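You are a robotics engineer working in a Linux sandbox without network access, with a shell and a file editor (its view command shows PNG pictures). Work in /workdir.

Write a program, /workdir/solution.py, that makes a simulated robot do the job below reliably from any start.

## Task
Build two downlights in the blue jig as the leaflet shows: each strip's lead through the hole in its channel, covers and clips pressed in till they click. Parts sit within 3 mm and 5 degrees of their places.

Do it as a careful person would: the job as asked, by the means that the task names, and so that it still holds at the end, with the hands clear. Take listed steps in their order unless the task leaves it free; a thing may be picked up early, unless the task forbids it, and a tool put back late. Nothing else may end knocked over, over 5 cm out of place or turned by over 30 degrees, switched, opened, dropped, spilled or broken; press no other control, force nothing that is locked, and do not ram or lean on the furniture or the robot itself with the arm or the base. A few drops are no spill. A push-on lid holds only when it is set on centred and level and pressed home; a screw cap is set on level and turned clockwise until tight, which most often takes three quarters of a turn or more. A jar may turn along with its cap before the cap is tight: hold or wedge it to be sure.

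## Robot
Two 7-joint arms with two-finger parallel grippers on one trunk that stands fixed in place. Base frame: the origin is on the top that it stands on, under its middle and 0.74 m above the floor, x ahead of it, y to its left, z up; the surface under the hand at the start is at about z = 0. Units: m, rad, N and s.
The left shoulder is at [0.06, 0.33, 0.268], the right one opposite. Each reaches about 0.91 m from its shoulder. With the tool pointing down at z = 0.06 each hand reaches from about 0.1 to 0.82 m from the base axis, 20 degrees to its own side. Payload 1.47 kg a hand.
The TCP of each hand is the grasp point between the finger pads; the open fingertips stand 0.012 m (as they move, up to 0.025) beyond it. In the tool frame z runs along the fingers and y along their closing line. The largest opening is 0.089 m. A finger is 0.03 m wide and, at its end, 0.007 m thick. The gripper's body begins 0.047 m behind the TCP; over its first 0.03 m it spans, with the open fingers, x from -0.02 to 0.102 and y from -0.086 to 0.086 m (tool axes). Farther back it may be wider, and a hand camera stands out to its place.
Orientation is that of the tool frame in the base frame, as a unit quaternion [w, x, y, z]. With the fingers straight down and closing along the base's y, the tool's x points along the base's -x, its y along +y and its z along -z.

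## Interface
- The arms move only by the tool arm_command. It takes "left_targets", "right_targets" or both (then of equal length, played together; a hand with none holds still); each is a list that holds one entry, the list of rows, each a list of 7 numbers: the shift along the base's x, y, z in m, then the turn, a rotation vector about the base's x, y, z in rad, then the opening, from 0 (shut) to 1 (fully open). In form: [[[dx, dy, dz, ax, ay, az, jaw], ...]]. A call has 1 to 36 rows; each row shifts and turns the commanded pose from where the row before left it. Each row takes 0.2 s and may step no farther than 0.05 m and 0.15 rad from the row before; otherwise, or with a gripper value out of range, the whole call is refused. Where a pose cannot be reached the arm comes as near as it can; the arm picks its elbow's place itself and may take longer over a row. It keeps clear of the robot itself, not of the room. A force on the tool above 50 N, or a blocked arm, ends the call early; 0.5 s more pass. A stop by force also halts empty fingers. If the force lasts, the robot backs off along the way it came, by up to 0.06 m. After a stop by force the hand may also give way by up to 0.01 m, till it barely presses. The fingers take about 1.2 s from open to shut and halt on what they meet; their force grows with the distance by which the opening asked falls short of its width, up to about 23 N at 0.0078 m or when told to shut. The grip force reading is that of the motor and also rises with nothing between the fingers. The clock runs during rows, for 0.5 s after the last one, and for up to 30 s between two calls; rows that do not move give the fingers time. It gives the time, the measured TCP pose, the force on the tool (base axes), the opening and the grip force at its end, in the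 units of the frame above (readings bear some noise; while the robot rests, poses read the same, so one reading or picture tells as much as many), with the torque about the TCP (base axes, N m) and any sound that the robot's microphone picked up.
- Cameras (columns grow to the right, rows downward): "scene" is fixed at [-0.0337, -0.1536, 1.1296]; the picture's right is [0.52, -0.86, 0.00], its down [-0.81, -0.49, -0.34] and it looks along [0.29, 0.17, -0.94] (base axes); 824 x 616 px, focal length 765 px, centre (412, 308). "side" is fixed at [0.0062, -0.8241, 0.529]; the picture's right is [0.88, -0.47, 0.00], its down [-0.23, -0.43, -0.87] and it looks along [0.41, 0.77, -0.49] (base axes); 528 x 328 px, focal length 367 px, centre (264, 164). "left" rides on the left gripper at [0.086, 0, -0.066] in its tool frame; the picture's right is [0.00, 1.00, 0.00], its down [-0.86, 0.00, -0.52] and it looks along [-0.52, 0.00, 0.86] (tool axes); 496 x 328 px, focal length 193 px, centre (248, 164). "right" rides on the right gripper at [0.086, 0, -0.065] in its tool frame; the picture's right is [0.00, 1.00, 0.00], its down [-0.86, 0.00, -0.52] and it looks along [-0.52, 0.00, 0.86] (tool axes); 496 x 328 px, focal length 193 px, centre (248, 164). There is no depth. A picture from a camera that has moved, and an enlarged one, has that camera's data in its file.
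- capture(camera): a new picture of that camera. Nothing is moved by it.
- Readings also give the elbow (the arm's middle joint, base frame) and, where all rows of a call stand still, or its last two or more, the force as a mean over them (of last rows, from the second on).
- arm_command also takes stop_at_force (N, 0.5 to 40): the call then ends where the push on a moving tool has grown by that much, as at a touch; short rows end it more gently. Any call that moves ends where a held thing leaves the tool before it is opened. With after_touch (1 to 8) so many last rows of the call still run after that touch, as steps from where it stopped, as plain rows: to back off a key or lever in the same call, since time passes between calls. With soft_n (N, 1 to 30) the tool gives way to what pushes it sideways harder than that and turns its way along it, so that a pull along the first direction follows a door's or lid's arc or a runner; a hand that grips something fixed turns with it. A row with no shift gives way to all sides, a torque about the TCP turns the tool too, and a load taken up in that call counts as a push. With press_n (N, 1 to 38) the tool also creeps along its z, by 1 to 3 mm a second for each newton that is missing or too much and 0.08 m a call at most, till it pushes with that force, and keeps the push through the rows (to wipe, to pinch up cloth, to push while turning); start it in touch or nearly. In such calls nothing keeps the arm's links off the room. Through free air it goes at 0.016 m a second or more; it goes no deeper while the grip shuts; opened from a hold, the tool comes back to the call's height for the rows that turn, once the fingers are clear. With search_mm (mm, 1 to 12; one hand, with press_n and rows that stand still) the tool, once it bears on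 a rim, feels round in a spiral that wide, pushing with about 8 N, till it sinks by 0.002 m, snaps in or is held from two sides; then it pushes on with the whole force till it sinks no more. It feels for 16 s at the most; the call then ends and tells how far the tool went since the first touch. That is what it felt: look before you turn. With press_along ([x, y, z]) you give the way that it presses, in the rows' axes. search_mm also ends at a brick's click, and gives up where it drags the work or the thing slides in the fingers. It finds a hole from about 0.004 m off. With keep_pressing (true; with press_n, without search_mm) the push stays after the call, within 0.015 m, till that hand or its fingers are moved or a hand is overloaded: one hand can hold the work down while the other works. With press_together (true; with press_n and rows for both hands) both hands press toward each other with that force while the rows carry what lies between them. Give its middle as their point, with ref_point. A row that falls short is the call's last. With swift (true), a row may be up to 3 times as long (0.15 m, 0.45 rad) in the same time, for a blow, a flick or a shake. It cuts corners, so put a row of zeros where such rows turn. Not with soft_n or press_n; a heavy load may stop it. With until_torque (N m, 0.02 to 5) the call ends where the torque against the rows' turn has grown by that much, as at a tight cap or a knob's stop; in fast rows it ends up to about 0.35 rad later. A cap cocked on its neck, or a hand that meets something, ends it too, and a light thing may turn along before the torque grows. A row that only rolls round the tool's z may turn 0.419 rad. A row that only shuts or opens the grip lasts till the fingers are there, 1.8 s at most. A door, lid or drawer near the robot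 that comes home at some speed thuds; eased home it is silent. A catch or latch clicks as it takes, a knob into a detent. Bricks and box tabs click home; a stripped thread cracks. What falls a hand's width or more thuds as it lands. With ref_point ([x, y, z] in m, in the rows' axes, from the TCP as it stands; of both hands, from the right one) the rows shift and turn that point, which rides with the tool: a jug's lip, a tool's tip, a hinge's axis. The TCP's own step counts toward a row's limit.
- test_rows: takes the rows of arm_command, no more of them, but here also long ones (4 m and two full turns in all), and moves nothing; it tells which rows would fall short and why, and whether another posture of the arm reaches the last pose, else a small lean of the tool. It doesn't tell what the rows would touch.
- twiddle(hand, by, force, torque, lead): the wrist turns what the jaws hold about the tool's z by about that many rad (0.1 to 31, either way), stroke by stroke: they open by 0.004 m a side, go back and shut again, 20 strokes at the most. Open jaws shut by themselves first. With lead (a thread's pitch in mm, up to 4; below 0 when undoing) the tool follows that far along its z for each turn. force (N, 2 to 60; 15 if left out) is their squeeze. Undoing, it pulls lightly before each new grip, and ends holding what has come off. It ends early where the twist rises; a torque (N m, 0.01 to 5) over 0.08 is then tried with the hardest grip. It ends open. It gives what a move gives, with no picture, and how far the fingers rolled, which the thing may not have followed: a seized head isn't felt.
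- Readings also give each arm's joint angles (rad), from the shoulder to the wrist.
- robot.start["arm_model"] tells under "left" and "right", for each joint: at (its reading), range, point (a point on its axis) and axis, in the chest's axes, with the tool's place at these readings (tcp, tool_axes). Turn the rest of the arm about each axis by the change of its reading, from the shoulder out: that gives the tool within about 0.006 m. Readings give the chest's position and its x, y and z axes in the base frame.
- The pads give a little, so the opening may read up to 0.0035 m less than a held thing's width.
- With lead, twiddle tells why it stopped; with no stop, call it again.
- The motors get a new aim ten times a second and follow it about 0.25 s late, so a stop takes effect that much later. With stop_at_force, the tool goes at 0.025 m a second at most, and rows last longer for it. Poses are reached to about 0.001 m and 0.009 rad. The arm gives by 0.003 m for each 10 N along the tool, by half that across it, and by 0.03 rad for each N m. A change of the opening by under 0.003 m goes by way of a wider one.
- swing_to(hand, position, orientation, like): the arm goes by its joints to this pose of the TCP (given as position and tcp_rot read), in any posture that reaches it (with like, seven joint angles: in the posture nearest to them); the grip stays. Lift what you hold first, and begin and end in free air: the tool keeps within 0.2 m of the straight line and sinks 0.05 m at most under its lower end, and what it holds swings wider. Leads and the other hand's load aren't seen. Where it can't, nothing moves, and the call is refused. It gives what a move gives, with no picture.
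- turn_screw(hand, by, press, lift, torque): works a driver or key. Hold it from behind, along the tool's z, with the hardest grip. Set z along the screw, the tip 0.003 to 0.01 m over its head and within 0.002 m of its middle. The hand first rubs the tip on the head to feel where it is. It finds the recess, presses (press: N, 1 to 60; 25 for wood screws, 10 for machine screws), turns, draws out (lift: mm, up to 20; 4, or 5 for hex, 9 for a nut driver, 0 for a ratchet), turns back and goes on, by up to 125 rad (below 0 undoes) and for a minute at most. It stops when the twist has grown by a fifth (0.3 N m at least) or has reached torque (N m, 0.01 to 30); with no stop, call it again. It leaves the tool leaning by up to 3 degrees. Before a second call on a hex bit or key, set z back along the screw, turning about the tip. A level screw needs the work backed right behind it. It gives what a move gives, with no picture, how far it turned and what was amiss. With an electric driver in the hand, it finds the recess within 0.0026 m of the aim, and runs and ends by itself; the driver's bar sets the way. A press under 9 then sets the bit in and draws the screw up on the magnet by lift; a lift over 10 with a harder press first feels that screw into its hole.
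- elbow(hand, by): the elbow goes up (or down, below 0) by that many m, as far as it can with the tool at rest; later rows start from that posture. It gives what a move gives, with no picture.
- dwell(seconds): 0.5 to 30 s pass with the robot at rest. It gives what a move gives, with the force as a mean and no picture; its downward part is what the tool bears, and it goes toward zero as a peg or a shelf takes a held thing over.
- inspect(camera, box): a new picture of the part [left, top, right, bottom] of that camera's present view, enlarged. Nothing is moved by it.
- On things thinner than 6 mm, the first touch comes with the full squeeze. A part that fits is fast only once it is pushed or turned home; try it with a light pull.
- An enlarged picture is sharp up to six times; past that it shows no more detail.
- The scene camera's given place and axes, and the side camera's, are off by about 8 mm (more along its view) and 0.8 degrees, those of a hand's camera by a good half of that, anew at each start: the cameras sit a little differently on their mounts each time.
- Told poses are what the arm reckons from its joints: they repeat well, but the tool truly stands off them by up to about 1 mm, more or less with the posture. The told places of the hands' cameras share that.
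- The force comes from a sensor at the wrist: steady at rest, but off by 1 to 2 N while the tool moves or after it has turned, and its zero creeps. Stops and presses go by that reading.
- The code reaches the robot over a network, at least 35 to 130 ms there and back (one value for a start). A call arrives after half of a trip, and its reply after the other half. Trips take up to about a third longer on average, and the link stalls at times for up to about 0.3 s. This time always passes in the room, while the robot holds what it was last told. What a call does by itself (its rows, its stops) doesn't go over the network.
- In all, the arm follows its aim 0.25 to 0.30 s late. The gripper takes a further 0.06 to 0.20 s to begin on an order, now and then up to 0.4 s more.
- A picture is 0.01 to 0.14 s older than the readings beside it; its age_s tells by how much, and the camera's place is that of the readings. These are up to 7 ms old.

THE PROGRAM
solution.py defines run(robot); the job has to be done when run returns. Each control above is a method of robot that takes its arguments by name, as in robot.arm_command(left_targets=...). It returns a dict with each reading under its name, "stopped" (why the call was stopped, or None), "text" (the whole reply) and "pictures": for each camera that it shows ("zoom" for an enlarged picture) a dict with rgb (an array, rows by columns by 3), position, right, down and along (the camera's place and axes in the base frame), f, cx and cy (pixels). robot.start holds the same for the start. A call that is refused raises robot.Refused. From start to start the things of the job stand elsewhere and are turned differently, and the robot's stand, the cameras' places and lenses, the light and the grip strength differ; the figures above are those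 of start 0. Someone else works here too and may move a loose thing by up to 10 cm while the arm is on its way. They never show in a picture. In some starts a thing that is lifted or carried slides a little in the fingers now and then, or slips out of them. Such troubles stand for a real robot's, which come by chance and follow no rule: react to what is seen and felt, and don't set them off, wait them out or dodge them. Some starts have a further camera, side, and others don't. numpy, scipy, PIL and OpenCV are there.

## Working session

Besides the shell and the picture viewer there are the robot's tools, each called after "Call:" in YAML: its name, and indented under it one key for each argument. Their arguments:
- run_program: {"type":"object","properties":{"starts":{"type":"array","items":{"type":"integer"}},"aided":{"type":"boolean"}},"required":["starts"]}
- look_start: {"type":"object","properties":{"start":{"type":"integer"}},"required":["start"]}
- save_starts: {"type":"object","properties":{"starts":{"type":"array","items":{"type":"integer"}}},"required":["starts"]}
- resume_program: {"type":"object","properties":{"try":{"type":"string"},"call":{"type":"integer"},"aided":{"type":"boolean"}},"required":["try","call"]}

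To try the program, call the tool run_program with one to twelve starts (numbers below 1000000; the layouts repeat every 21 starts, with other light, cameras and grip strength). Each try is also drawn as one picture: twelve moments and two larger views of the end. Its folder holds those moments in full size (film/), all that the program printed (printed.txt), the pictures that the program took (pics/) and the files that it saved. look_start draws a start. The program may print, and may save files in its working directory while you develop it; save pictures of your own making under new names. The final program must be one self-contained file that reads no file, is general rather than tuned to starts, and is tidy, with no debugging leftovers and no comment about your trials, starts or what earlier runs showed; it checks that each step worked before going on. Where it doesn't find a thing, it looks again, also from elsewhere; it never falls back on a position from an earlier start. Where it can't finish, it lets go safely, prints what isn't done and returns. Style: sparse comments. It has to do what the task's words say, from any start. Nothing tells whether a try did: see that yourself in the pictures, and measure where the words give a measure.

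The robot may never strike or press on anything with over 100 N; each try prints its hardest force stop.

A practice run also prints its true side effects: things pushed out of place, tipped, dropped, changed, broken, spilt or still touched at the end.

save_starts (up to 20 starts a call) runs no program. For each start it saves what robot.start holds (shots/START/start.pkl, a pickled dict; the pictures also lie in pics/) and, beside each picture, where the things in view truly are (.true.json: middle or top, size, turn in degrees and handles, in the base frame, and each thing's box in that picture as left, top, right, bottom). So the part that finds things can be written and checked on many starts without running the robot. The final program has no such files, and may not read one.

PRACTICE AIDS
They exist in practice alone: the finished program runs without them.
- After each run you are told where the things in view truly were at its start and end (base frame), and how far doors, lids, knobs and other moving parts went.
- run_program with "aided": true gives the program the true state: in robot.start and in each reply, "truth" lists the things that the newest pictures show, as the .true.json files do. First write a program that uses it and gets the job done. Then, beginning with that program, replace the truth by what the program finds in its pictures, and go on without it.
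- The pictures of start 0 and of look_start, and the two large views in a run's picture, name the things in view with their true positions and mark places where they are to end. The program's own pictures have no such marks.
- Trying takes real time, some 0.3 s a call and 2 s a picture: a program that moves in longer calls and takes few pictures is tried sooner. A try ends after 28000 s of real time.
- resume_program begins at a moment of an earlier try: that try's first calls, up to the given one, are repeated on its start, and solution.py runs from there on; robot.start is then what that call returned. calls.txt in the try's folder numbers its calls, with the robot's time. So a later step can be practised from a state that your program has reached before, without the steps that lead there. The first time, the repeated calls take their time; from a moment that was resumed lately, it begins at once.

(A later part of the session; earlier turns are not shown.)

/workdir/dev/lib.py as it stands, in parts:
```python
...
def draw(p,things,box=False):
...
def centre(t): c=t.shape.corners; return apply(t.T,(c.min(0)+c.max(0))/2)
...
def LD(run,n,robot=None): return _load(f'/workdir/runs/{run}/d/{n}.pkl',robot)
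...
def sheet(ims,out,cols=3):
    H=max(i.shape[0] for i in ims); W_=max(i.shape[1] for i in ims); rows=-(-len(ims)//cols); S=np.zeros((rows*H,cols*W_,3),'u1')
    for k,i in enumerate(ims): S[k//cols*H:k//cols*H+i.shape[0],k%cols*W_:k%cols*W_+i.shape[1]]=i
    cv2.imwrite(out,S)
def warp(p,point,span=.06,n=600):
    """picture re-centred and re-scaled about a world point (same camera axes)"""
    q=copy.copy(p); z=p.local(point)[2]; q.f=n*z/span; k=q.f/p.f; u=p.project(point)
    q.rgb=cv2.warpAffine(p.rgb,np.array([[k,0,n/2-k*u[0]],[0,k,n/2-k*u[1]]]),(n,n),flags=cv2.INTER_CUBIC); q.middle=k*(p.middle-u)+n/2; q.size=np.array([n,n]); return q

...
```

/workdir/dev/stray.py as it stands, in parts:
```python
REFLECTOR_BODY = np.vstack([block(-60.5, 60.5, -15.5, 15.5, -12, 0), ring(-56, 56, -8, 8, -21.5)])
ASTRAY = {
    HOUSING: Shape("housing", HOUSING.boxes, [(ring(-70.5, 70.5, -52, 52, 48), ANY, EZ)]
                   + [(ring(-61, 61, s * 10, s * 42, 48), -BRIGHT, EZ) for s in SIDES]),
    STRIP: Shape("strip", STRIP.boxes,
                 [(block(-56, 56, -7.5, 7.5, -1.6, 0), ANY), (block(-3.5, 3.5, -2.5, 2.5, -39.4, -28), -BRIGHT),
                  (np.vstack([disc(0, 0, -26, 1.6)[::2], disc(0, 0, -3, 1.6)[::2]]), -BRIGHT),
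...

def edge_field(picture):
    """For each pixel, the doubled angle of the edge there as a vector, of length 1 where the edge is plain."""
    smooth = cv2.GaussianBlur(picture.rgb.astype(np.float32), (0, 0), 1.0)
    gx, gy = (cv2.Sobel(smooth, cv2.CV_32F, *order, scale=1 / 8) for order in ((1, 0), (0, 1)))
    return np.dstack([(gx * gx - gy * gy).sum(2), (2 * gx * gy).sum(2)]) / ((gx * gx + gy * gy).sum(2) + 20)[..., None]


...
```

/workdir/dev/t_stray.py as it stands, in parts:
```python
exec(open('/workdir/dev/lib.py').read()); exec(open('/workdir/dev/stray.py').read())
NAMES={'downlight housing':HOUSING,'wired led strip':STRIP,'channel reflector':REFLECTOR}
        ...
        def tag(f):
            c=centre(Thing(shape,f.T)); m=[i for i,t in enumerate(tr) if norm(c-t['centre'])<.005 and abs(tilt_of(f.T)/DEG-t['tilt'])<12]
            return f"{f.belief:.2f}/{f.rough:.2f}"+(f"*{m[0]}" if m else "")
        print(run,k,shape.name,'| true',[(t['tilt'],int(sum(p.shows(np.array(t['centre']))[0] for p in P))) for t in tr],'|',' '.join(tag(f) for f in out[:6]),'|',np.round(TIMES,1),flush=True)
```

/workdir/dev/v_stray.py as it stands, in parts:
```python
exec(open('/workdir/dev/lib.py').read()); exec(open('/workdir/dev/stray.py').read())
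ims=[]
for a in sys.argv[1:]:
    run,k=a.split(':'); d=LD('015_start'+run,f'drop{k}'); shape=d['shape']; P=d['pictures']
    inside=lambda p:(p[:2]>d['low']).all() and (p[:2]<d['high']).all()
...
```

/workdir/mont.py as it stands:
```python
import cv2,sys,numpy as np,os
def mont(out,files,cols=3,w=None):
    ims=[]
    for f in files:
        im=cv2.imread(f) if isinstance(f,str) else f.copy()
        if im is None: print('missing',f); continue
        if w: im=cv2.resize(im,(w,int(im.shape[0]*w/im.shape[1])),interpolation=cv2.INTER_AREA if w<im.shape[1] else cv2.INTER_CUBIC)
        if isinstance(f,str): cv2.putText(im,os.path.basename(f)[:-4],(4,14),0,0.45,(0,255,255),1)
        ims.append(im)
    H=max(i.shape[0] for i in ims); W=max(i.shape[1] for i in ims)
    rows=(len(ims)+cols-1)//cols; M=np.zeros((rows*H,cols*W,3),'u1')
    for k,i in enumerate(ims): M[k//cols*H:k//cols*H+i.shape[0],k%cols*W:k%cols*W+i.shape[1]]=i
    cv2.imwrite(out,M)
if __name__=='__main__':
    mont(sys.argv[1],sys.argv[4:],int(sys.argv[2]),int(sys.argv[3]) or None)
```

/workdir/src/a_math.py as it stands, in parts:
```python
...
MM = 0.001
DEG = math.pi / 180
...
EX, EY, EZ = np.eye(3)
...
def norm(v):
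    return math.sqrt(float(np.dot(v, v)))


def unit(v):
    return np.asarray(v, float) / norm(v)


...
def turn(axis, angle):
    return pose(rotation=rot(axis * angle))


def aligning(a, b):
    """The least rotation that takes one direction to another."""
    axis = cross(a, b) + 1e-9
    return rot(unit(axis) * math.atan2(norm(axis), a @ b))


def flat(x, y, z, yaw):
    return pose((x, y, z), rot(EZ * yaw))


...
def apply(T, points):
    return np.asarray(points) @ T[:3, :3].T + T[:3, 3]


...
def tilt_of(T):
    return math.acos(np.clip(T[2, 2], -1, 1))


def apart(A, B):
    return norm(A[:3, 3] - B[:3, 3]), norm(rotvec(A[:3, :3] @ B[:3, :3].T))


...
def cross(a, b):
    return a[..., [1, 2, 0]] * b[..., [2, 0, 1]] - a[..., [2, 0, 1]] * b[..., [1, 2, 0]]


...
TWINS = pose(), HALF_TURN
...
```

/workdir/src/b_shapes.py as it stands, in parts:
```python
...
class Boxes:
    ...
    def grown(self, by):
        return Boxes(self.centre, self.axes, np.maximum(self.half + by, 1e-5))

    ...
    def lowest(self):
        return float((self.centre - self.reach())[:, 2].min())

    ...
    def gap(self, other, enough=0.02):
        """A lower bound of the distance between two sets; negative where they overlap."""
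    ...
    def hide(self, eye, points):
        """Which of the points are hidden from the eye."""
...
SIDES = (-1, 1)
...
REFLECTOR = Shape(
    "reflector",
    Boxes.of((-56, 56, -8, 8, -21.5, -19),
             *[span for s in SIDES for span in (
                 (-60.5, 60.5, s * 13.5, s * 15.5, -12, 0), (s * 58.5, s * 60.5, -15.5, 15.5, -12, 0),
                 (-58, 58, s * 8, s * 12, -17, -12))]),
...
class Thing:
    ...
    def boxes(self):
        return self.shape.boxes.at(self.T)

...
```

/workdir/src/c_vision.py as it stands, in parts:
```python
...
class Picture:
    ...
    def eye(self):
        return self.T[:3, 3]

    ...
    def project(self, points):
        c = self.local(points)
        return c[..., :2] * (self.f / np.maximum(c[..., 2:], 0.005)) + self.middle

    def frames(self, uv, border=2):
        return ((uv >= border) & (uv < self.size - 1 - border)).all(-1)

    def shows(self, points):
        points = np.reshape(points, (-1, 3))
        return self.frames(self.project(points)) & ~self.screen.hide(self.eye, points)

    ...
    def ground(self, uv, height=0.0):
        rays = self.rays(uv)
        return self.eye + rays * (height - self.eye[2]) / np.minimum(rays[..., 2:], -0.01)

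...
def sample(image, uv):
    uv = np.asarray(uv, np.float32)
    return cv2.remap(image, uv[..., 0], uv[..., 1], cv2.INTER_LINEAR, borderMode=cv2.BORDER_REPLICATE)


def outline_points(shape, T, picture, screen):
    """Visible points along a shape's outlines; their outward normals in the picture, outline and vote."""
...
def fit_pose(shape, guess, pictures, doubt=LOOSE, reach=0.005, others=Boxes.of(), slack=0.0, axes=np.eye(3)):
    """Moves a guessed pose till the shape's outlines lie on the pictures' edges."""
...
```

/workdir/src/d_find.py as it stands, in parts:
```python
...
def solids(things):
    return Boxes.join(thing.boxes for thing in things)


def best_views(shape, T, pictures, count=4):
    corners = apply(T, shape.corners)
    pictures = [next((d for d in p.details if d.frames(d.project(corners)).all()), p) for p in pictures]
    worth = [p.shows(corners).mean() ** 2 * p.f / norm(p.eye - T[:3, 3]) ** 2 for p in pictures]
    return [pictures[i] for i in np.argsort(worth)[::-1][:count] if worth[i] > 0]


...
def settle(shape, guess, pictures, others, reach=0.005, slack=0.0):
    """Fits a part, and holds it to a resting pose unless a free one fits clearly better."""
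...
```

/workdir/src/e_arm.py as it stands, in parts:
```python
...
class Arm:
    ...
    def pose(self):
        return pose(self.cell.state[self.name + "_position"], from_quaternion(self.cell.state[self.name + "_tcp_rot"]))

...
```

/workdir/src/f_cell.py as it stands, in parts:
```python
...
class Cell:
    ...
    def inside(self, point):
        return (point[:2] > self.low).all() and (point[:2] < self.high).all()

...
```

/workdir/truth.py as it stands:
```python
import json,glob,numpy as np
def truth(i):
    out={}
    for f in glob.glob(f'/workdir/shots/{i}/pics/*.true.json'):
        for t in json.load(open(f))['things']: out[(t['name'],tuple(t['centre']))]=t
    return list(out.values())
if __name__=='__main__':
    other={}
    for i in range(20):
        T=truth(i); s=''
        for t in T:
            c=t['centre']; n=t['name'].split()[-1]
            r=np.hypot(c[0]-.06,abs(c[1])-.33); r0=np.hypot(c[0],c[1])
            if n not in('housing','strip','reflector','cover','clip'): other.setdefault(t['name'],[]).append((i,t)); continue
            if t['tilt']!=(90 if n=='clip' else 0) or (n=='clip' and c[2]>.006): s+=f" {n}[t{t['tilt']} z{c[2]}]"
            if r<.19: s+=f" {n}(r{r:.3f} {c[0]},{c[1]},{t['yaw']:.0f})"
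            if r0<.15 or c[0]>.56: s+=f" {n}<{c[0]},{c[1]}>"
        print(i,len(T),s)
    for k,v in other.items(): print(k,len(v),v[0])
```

View /workdir/v/s.png

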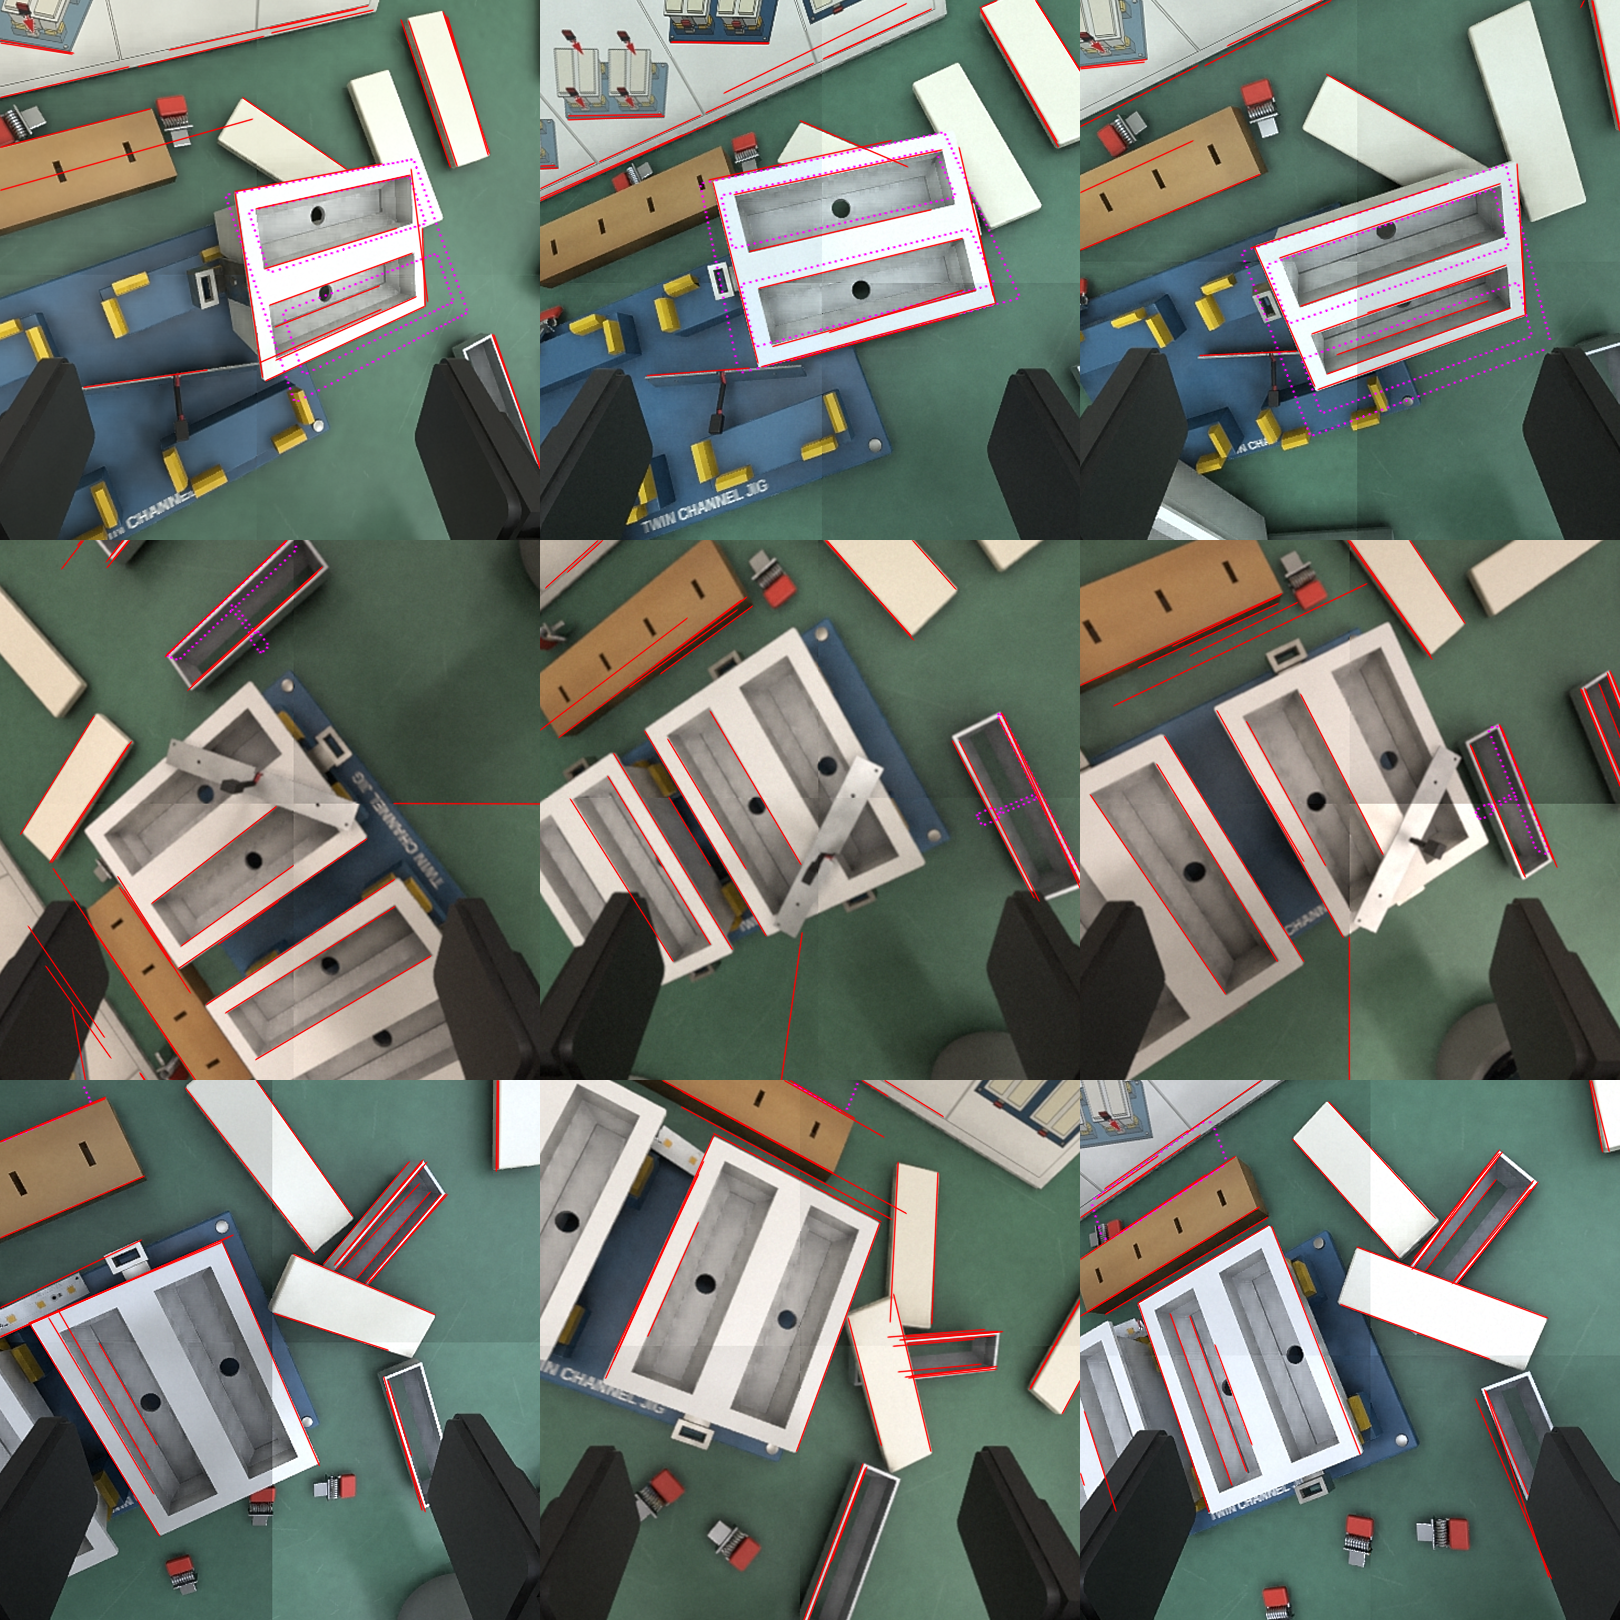

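```bash
cd /workdir && python3 - <<'E'
s=open('dev/stray.py').read()
i=s.index('def edge_field'); 
s=s[:i]+'''def doubled(x, y):
    return np.stack([x * x - y * y, 2 * x * y], -1)


class Edges:
    """The edges in a picture that the known solids do not account for, as vectors at twice their angle."""

    def __init__(self, picture, known):
        self.picture = picture
        smooth = cv2.GaussianBlur(picture.rgb.astype(np.float32), (0, 0), 1.0)
        gx, gy = (cv2.Sobel(smooth, cv2.CV_32F, *order, scale=1 / 8) for order in ((1, 0), (0, 1)))
        self.field = doubled(gx, gy).sum(2) / ((gx * gx + gy * gy).sum(2) + 20)[..., None]
        pairs = [(i, i + bit) for bit in (1, 2, 4) for i in range(8) if not i & bit]
        a, b = known.corners().reshape(-1, 8, 3)[:, pairs].reshape(-1, 2, 3).transpose(1, 0, 2)
        count = (np.linalg.norm(b - a, axis=1) / 0.008 + 1).astype(int)
        step = np.repeat((b - a) / count[:, None], count, 0)
        points = np.repeat(a, count, 0) + step * np.concatenate([np.arange(n) + 0.5 for n in count])[:, None]
        seen = picture.frames(picture.project(points))
        seen[seen] = ~known.grown(-0.7 * MM).hide(picture.eye, points[seen])
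        uv = picture.project(points[seen, None] + np.linspace(-0.6, 0.6, 31)[:, None] * step[seen, None])
        normals = normals_of(uv)
        uv = (uv[:, :, None] + np.arange(-3.5, 4, 0.7)[:, None] * normals[:, :, None]).reshape(len(uv), -1, 2).round()
        u, v = uv[picture.frames(uv, 0) & (self.at(uv, normals) > 0)].astype(int).T
        self.field[v, u] *= 0.2

    def at(self, uv, normals):
        found = sample(self.field, uv)
        strength = np.hypot(found[..., 0], found[..., 1])
        return np.maximum(4 * (found * doubled(normals[..., 0], normals[..., 1])).sum(-1) - 3 * strength, 0)


def normals_of(lines):
    run = lines[..., -1:, :] - lines[..., :1, :] + 1e-9
    return run[..., ::-1] * [1, -1] / np.linalg.norm(run, axis=-1, keepdims=True)


def straight_edges(views, inside):
    """Straight edges in space, as pairs of ends, from the heights at which several pictures agree on them."""
    heights = np.array(list(itertools.product(np.arange(0, 0.11, 0.002), repeat=2)))[..., None]
    edges = []
    for view in views:
        picture = view.picture
        segments = cv2.createLineSegmentDetector().detect(picture.rgb[..., 0].copy())[0].reshape(-1, 2, 2)
        for a, b in picture.ground(segments):
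            length = norm(b - a)
            if not 0.02 < length < 0.2:
                continue
            along = np.arange(-0.1, 0.1, 0.004)
            line = (a + b) / 2 + np.outer(along, (b - a) / length)
            uv = picture.project(line)[None]
            plain = (view.at(uv, normals_of(uv))[0] > 0.4) & picture.shows(line) & (np.abs(along) < 0.14 - length / 2)
            if plain[np.abs(along) < length / 2].mean() < 0.6:
                continue
            plain &= np.convolve(plain, np.ones(5), "same") > 2
            if plain.sum() < 6: continue
            ends = line[plain][[0, -1]]
            share = np.interp(along[plain][::plain.sum() // 8 + 1], along[plain][[0, -1]], (0, 1))[:, None]
            a, b = (ends + (picture.eye - ends) * heights / picture.eye[2]).transpose(1, 0, 2)
            points, score = a[:, None] + share * (b - a)[:, None], -2 * np.abs(b - a)[:, 2]
            for other in views:
                if other is not view and other.picture.shows(ends).any():
                    uv = other.picture.project(points)
                    score += (other.at(uv, normals_of(uv)) * other.picture.frames(uv)).mean(1) ** 2
            best = score.argmax()
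            if score[best] > 0.3 and inside(a[best]):
                edges.append((min(score[best], 2) * plain.sum(), a[best], b[best]))
    distinct = []
    for _, a, b in sorted(edges, key=lambda edge: -edge[0]):
        if not any(max(norm(cross(end - c, unit(d - c))) for end in (a, b)) < 0.004 and norm(a + b - c - d) < 0.1 for c, d in distinct):
            distinct.append((a, b))
    return distinct


def freshness(shape, T, views, shifts=np.zeros((1, 3))):
    """For each shift of a pose, the share of the part's outline that lies on edges not accounted for."""
    hits, total = np.zeros(len(shifts)), 3
    for view in views:
        points, normals, _, votes = outline_points(shape, T, view.picture, view.picture.screen)
        if len(points):
            hits += view.at(view.picture.project(points + shifts[:, None]), normals) @ votes
            total += votes.sum()
    return hits / total


def poses_along(shape, a, b, views):
    """Poses of a part that has one of its long edges on a given one, with their scores; one for each roll."""
    corners = np.vstack([corners for corners, _, _ in shape.outlines[:3]])
    ridges = np.unique(np.round(corners[corners[:, 0] > 0.055, 1:] / 0.002) * 0.002, axis=0)
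    spare = abs(corners[:, 0].max() - norm(b - a) / 2) + 0.005
    anchors = np.array([(x, *ridge) for x in np.arange(-spare, spare, 0.003) for ridge in ridges])
    views = [view for view in views if view.picture.shows((a + b) / 2)[0]]
    for roll in range(0, 360, 10):
        T = pose((a + b) / 2, aligning(EX, unit(b - a))) @ turn(EX, roll * DEG) @ pose(-anchors.mean(0))
        shifts = (anchors.mean(0) - anchors) @ T[:3, :3].T
        scores = freshness(shape, T, views, shifts) * (shape.boxes.at(T).lowest() + shifts[:, 2] > -0.006)
        yield scores.max(), pose(shifts[scores.argmax()]) @ T


def same_pose(A, B):
    return norm((A - B)[:3, 3]) < 0.005 and min(apart(A @ twin, B)[1] for twin in TWINS) < 15 * DEG


def find_strays(shape, pictures, known, inside):
    t0 = time.time()
    others = solids(known)
    views = [Edges(picture, others) for picture in pictures]
    t00 = time.time()
    edges = straight_edges(views, inside)
    t1 = time.time()
    model = ASTRAY[shape]
    found = sorted((f for a, b in edges[:40] for f in poses_along(model, a, b, views)), key=lambda f: -f[0])
    t2 = time.time()
    guesses = []
    for score, T in found:
        if len(guesses) < 40 and not any(same_pose(T, G) for _, G in guesses) and shape.boxes.at(T).gap(others) > -0.012:
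            guesses.append((score, T))
    fits = []
    for score, T in guesses:
        fit = settle(model, T, best_views(model, T, pictures), others.grown(-MM), 0.005, 0.3 * MM)
        fit.rough = freshness(model, fit.T, views)[0]
        fit.gap = min(shape.boxes.at(fit.T).lowest(), shape.boxes.at(fit.T).gap(others))
        fits.append(fit)
    TIMES[:] = len(edges), t00 - t0, t1 - t00, t2 - t1, time.time() - t2
    return sorted(fits, key=lambda fit: -fit.belief - fit.rough), edges
TIMES = []
'''
open('dev/stray.py','w').write(s)
s=open('dev/t_stray.py').read()
s=s.replace('''f"{f.belief:.2f}/{f.rough:.2f}"''','''f"{f.belief*100:.0f}/{f.rough*100:.0f}/{f.gap/MM:.0f}"''').replace('out[:6]','out[:5]')
open('dev/t_stray.py','w').write(s)
E
cat > ts.sh <<'E'
python3 dev/t_stray.py 43 46 > /tmp/o1 2>&1 & python3 dev/t_stray.py 48 55 > /tmp/o2 2>&1; wait; cat /tmp/o1 /tmp/o2 | cut -c1-${1:-170}
E
chmod +x ts.sh; ./ts.sh
```

```text
43 1 strip | true [(43, 3)] | 88/58/-1*0 98/40/-11 95/30/-11 67/53/9 66/51/-1 | [198.    0.6   1.8   2.9   0.9]
43 2 reflector | true [(51, 3)] | 69/68/-0*0 68/56/-13 58/61/-9 60/58/-2 70/46/-4 | [104.    0.5   1.    5.4   1.4]
43 3 cover | true [] | 97/66/0 73/68/-9 77/63/-3 72/61/-15 69/60/-10 | [140.    0.6   1.4   8.3   1.4]
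43 4 strip | true [(43, 0), (75, 3)] | 85/59/-0*1 65/52/1 64/44/-1 56/47/-1 57/43/9 | [86.   0.5  0.9  3.1  1.4]
43 5 reflector | true [(51, 2), (0, 3)] | 97/83/-1*1 95/81/-0*0 82/58/-2 75/56/8 70/55/-1 | [117.    0.5   1.4   4.6   1.5]
43 6 cover | true [(0, 3)] | 96/70/20*0 85/66/-12 87/60/-10 76/60/0 80/55/-11 | [121.    0.5   1.2   8.    1.2]
43 7 strip | true [(82, 3), (82, 3), (75, 1)] | 86/64/-0*1 83/61/0*0 91/32/-10 68/54/4 89/30/-12 | [163.    0.5   1.4   2.4   1.5]
43 8 reflector | true [(44, 3), (68, 2), (51, 1)] | 90/66/-2*0 75/53/-8 73/47/-1 68/46/-5 67/43/-1 | [305.    0.5   3.7   5.5   1.6]
43 9 cover | true [(90, 3), (0, 3)] | 95/88/-0 99/80/-1*1 92/75/-0*0 75/63/-1*0 73/58/6 | [107.    0.5   1.2   8.6   1.6]
43 10 strip | true [(82, 3), (0, 3), (82, 3), (82, 2)] | 85/60/-0*2 81/52/0*0 81/50/-4 70/52/2 56/45/1 | [252.    0.5   2.6   2.5   1.3]
43 11 reflector | true [(0, 3), (44, 1), (68, 2), (51, 1)] | 91/69/-12*0 79/69/-1*2 77/62/1 74/58/3 61/59/9 | [93.   0.5  1.   4.1  1.6]
43 12 cover | true [(0, 3), (90, 1), (0, 3)] | 96/85/-0*2 88/73/-1*0 81/68/2 83/65/-6 81/64/-2 | [293.    0.4   3.9   9.9   1.3]
46 1 housing | true [(20, 3)] | 99/86/-5*0 67/65/-5 47/44/1 44/42/-7 54/28/2 | [150.    0.5   1.2   4.3   1.3]
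46 2 housing | true [(20, 1), (21, 3)] | 94/85/-10*1 73/64/-10 73/38/-8 61/44/-14 49/41/-9 | [210.    0.5   2.3   4.8   1.2]
46 3 strip | true [(76, 3), (82, 3)] | 92/54/-1*0 93/38/-10 91/39/-10 94/34/-10 83/46/0*1 | [179.    0.5   2.    2.9   1.3]
46 4 reflector | true [(44, 3)] | 68/43/1 52/59/9 59/51/12 51/52/20 51/52/20 | [239.    0.5   2.8   5.4   1.4]
46 5 cover | true [(0, 3)] | 76/71/20 77/59/-8*0 72/57/-4 72/57/20 73/55/20 | [251.    0.5   3.1  11.    1.2]
46 6 strip | true [(27, 3), (76, 3), (82, 2)] | 68/44/2*2 62/38/-0 62/37/-5 62/37/2 55/41/3 | [189.    0.4   1.9   2.8   1.3]
46 7 reflector | true [(6, 3), (44, 3)] | 97/84/2*0 81/58/-1*1 79/59/2 76/60/-5 82/52/4 | [193.    0.4   2.2   4.7   1.5]
46 8 cover | true [(0, 3), (0, 3)] | 93/85/-1*1 83/62/3 86/58/-11 77/66/1 76/66/5 | [227.    0.4   3.4  10.1   1.2]
46 9 strip | true [(27, 3), (82, 3), (82, 3)] | 96/28/-11 66/36/-4 56/44/5 58/41/8 55/44/8 | [166.    0.4   1.8   2.5   1.3]
46 10 reflector | true [(12, 3), (6, 3), (44, 3)] | 96/76/1*1 97/68/-0*0 88/59/-4 75/66/-1 77/64/-6 | [296.    0.4   3.6   5.3   1.6]
46 11 cover | true [(180, 1), (0, 1)] | 83/65/-2 79/56/20 79/54/-2 73/60/-1 78/54/-2 | [149.    0.4   1.6   9.3   1.2]
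48 1 strip | true [(180, 3)] | 93/59/1*0 69/44/15 75/37/-13 62/42/-3 62/42/-11 | [74.   0.7  0.9  3.3  1.3]
48 2 reflector | true [(0, 3)] | 99/88/-0*0 87/63/1 84/63/-4 80/66/1 77/65/-0 | [162.    0.7   1.5   5.1   1.7]
48 3 cover | true [(0, 3)] | 99/79/-1*0 81/61/-2 75/62/-0 71/66/-3 78/57/-11 | [98.   0.6  1.1 10.   1.5]
48 4 strip | true [(48, 3), (180, 1)] | 89/57/0*0 61/48/-8 62/45/-2 61/42/0 55/42/-0 | [205.    0.7   2.5   3.    1.4]
48 5 reflector | true [(0, 3), (0, 3)] | 92/82/-0*0 90/74/-0*1 85/63/-2 86/61/7 77/66/7 | [89.   0.6  1.   6.1  1.8]
48 6 cover | true [(10, 3), (0, 0)] | 96/85/-11*0 77/62/2 74/61/-1 71/61/-1 76/53/0 | [78.   0.4  0.9 10.4  1.3]
48 7 strip | true [(180, 0), (36, 2), (180, 3)] | 99/81/-2*0 93/59/-0*2 56/47/7 58/44/4 56/42/3 | [107.    0.5   1.2   2.5   1.4]
48 8 reflector | true [(0, 1), (0, 3), (0, 3)] | 95/84/-0*2 76/64/2 76/58/-4 77/55/1 66/66/4 | [84.   0.4  0.8  4.7  1.7]
48 9 cover | true [(10, 3), (0, 0)] | 91/73/-11*0 76/68/-1 79/65/-1 70/63/12 70/59/-3 | [141.    0.5   1.6  10.    1.2]
48 10 reflector | true [(0, 2), (0, 3), (0, 3)] | 96/82/0*2 88/64/5 84/66/17 78/67/5 87/58/10 | [111.    0.4   0.9   3.6   1.4]
48 11 cover | true [(0, 2), (0, 0)] | 84/80/-5*0 79/64/-0 77/57/-11 72/55/-10 69/55/-11 | [96.   0.3  1.3 13.7  1.2]
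55 1 strip | true [(33, 3)] | 97/39/-8 85/29/-12 66/36/-12 61/39/-2 60/38/-1 | [181.    0.6   1.9   3.1   1.3]
55 2 reflector | true [(0, 3)] | 91/88/-0*0 76/61/-4 76/59/1 67/64/-0 63/63/4 | [107.    0.6   1.3   5.4   1.6]
55 3 cover | true [(18, 3)] | 92/82/-6*0 77/68/-5*0 79/52/-6 76/45/-7 76/37/-34 | [92.   0.6  1.1  9.2  1.1]
55 4 strip | true [(33, 2), (167, 3)] | 95/70/1*1 90/47/-11 79/39/-9 85/33/-11 70/48/14 | [97.   0.6  0.8  2.3  1.1]
55 5 reflector | true [(51, 3), (18, 3)] | 100/45/-11 90/51/-8*0 84/48/-7 75/49/-10 100/18/-12 | [87.   0.6  1.   4.4  1.3]
55 6 cover | true [(18, 2), (0, 3)] | 100/92/0*1 100/88/-6*0 77/51/-12 73/53/6 72/50/-2 | [129.    0.5   1.4  11.5   1.2]
55 7 strip | true [(82, 3), (35, 3), (167, 2)] | 94/71/-1*2 91/63/-1*0 93/38/-10 71/54/1 82/36/-10 | [151.    0.6   1.7   3.    1.3]
55 8 reflector | true [(51, 3), (18, 3)] | 69/52/-12 70/48/16 56/59/6 66/49/5 66/48/12 | [153.    0.6   1.4   4.8   1.2]
55 9 cover | true [(18, 3), (0, 2)] | 95/79/0*1 84/72/-5*0 77/51/1 77/49/-9 89/35/-10 | [150.    0.6   1.8  10.2   1.2]
55 10 strip | true [(81, 0), (36, 0), (167, 1), (0, 3)] | 94/85/0*3 78/67/20 56/49/7 53/47/7 54/44/15 | [142.    0.4   1.5   3.2   1.3]
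55 11 reflector | true [(51, 3), (18, 3)] | 94/52/-8*0 87/49/-7 67/56/1*1 72/46/-7 58/59/-10 | [93.   0.6  1.   4.6  1.3]
55 12 cover | true [(18, 3), (0, 3)] | 100/92/-0*1 99/88/-5*0 76/60/2 79/56/-5 78/57/5 | [135.    0.4   1.5  11.2   1.2]
```

```bash
cd /workdir && cat > dev/v_ph.py <<'E'
exec(open('/workdir/dev/lib.py').read()); exec(open('/workdir/dev/stray.py').read())
ims=[]
for a in sys.argv[1:]:
    run,k,js=a.split(':'); d=LD('015_start'+run,f'drop{k}'); shape=d['shape']; P=d['pictures']
    inside=lambda p:(p[:2]>d['low']).all() and (p[:2]<d['high']).all()
    fits,edges=find_strays(shape,P,d['things'],inside)
    out=[]
    for f in fits:
        if not any(same_pose(f.T,g.T) for g in out): out.append(f)
    for j in map(int,js.split(',')):
        t=Thing(ASTRAY[shape],out[j].T)
        for p in P[:3]:
            im=draw(warp(p,centre(t),.17,280),[t]); cv2.putText(im,f"{run}:{k}:{j} {shape.name}",(3,14),0,.5,(0,255,255),1); ims.append(im)
sheet(ims,'v/s.png',6)
E
python3 dev/v_ph.py 43:2:0 48:2:1,2 48:3:1 48:5:2,3 48:10:1,2 46:8:1 55:10:1
```

```text
(no output)
```

View /workdir/v/s.png

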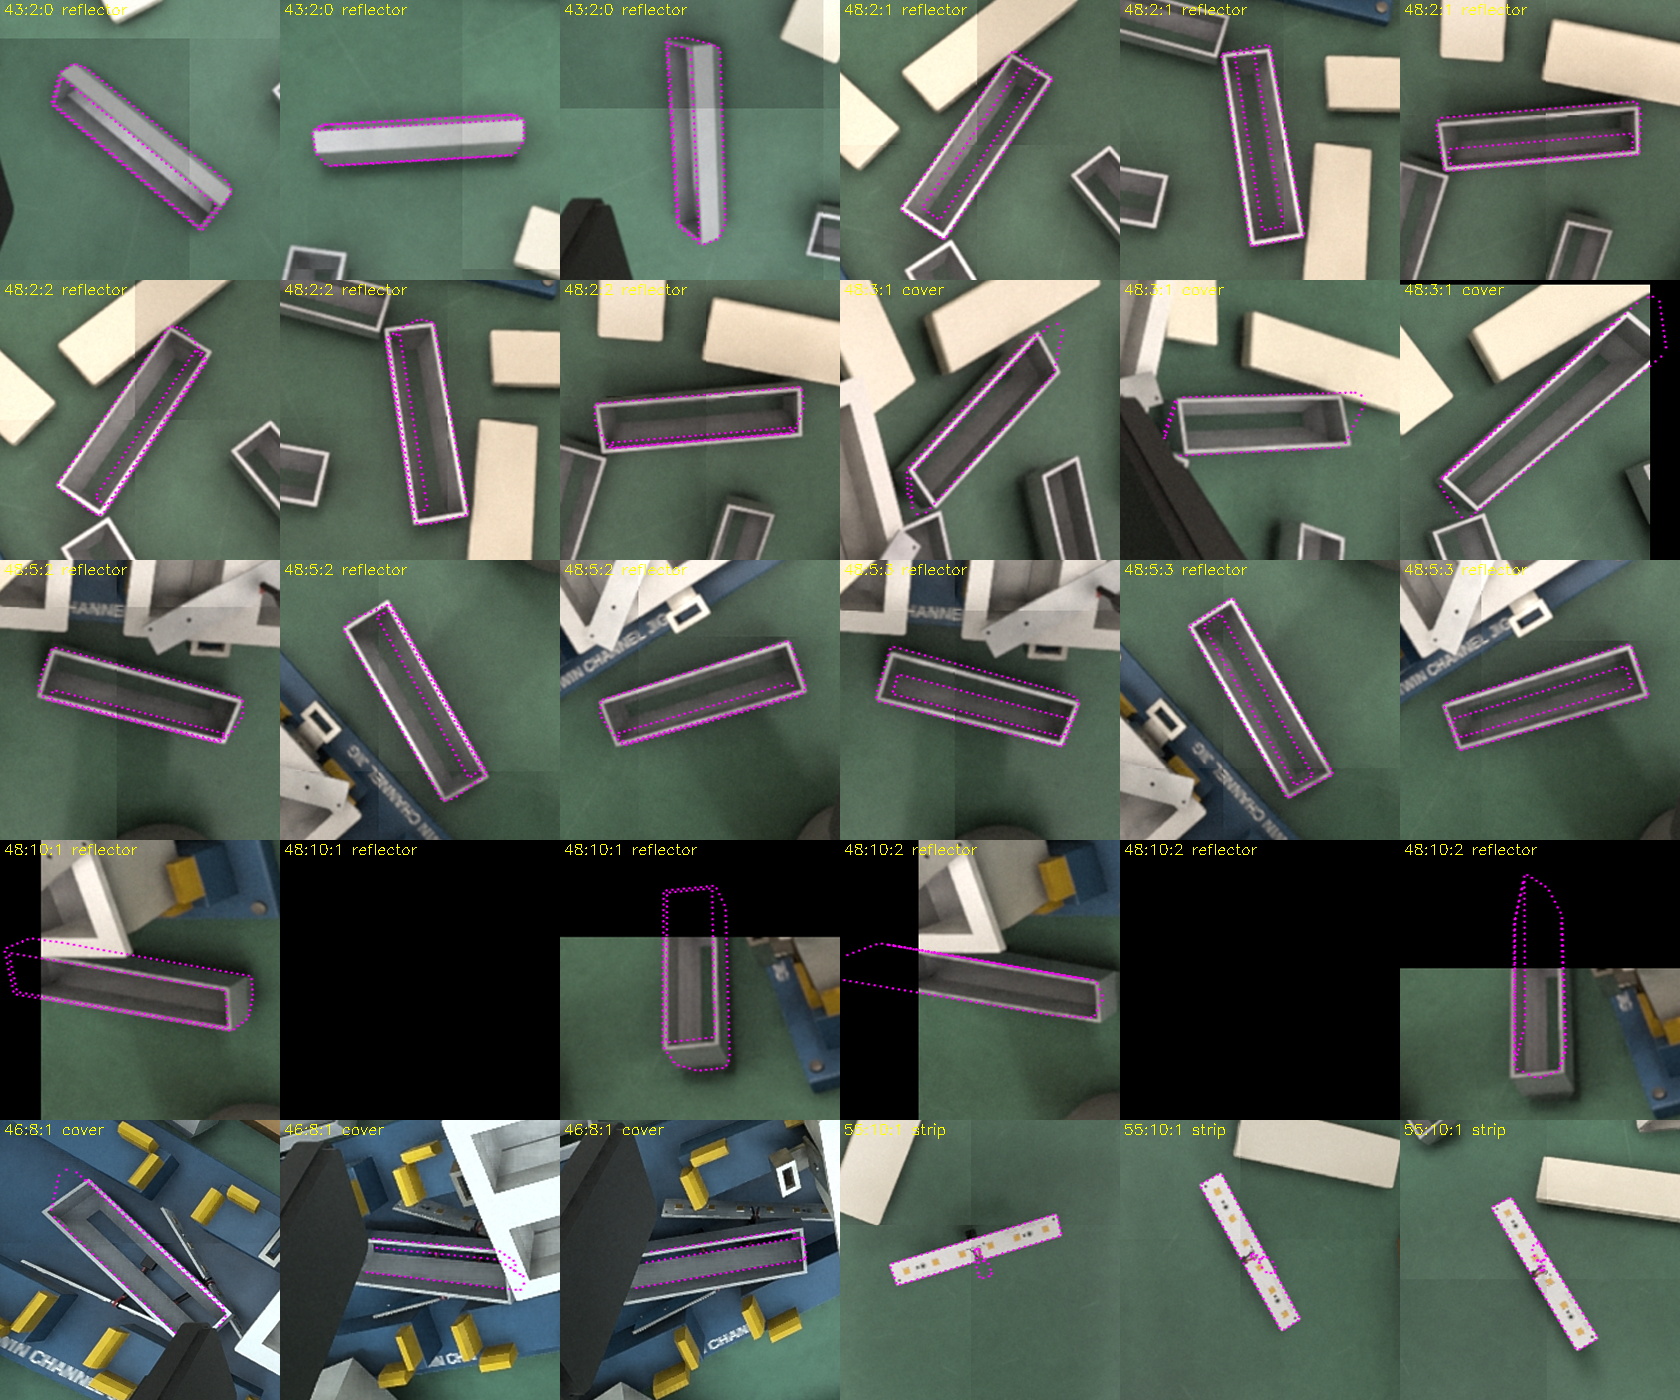

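```bash
cd /workdir && cat > /tmp/a.py <<'E'
exec(open('/workdir/dev/lib.py').read()); exec(open('/workdir/dev/stray.py').read())
ims=[]
d=LD('015_start46','drop11'); t=[t for t in d['truth'] if 'cover' in t['name'] and t['tilt']>170][0]; c=np.array(t['centre'])
for p in d['pictures']:
    if p.shows(c)[0]: ims.append(draw(warp(p,c,.16,520),[]))
d=LD('015_start43','drop9'); t=[t for t in d['truth'] if 'cover' in t['name'] and t['tilt']>80][0]; c=np.array(t['centre'])
for p in d['pictures'][1:]: ims.append(draw(warp(p,c,.16,520),[]))
d=LD('015_start43','drop2'); t=[t for t in d['truth'] if 'refl' in t['name'] and t['tilt']>40][0]; print(t); c=np.array(t['centre'])
M=ASTRAY[REFLECTOR]
fit=max((fit_pose(M,flat(*c,t['yaw']*DEG)@turn(EX,s*t['tilt']*DEG)@pose(EZ*.0105),d['pictures'],slack=.0003) for s in SIDES),key=lambda f:f.belief)
print(fit.belief,tilt_of(fit.T)/DEG,M.boxes.at(fit.T).lowest(),apply(fit.T,REFLECTOR_BODY*MM)[:,2])
for p in d['pictures']: ims.append(draw(warp(p,apply(fit.T,[.04,0,-.01]),.07,520),[Thing(M,fit.T)]))
sheet(ims,'v/s.png',3)
E
python3 /tmp/a.py
```

```text
{'name': 'channel reflector', 'centre': [0.291, -0.097, 0.013], 'size': [0.121, 0.031, 0.021], 'yaw': -165.0, 'tilt': 51, 'foot_top_z': [-0.006, 0.031]}
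0.7537184159562326 48.86550100630226 0.00030333218886915937 [0.0015 0.0009 0.0243 0.0248 0.0094 0.0088 0.0322 0.0327 0.0009 0.0004 0.0124 0.0129]
```

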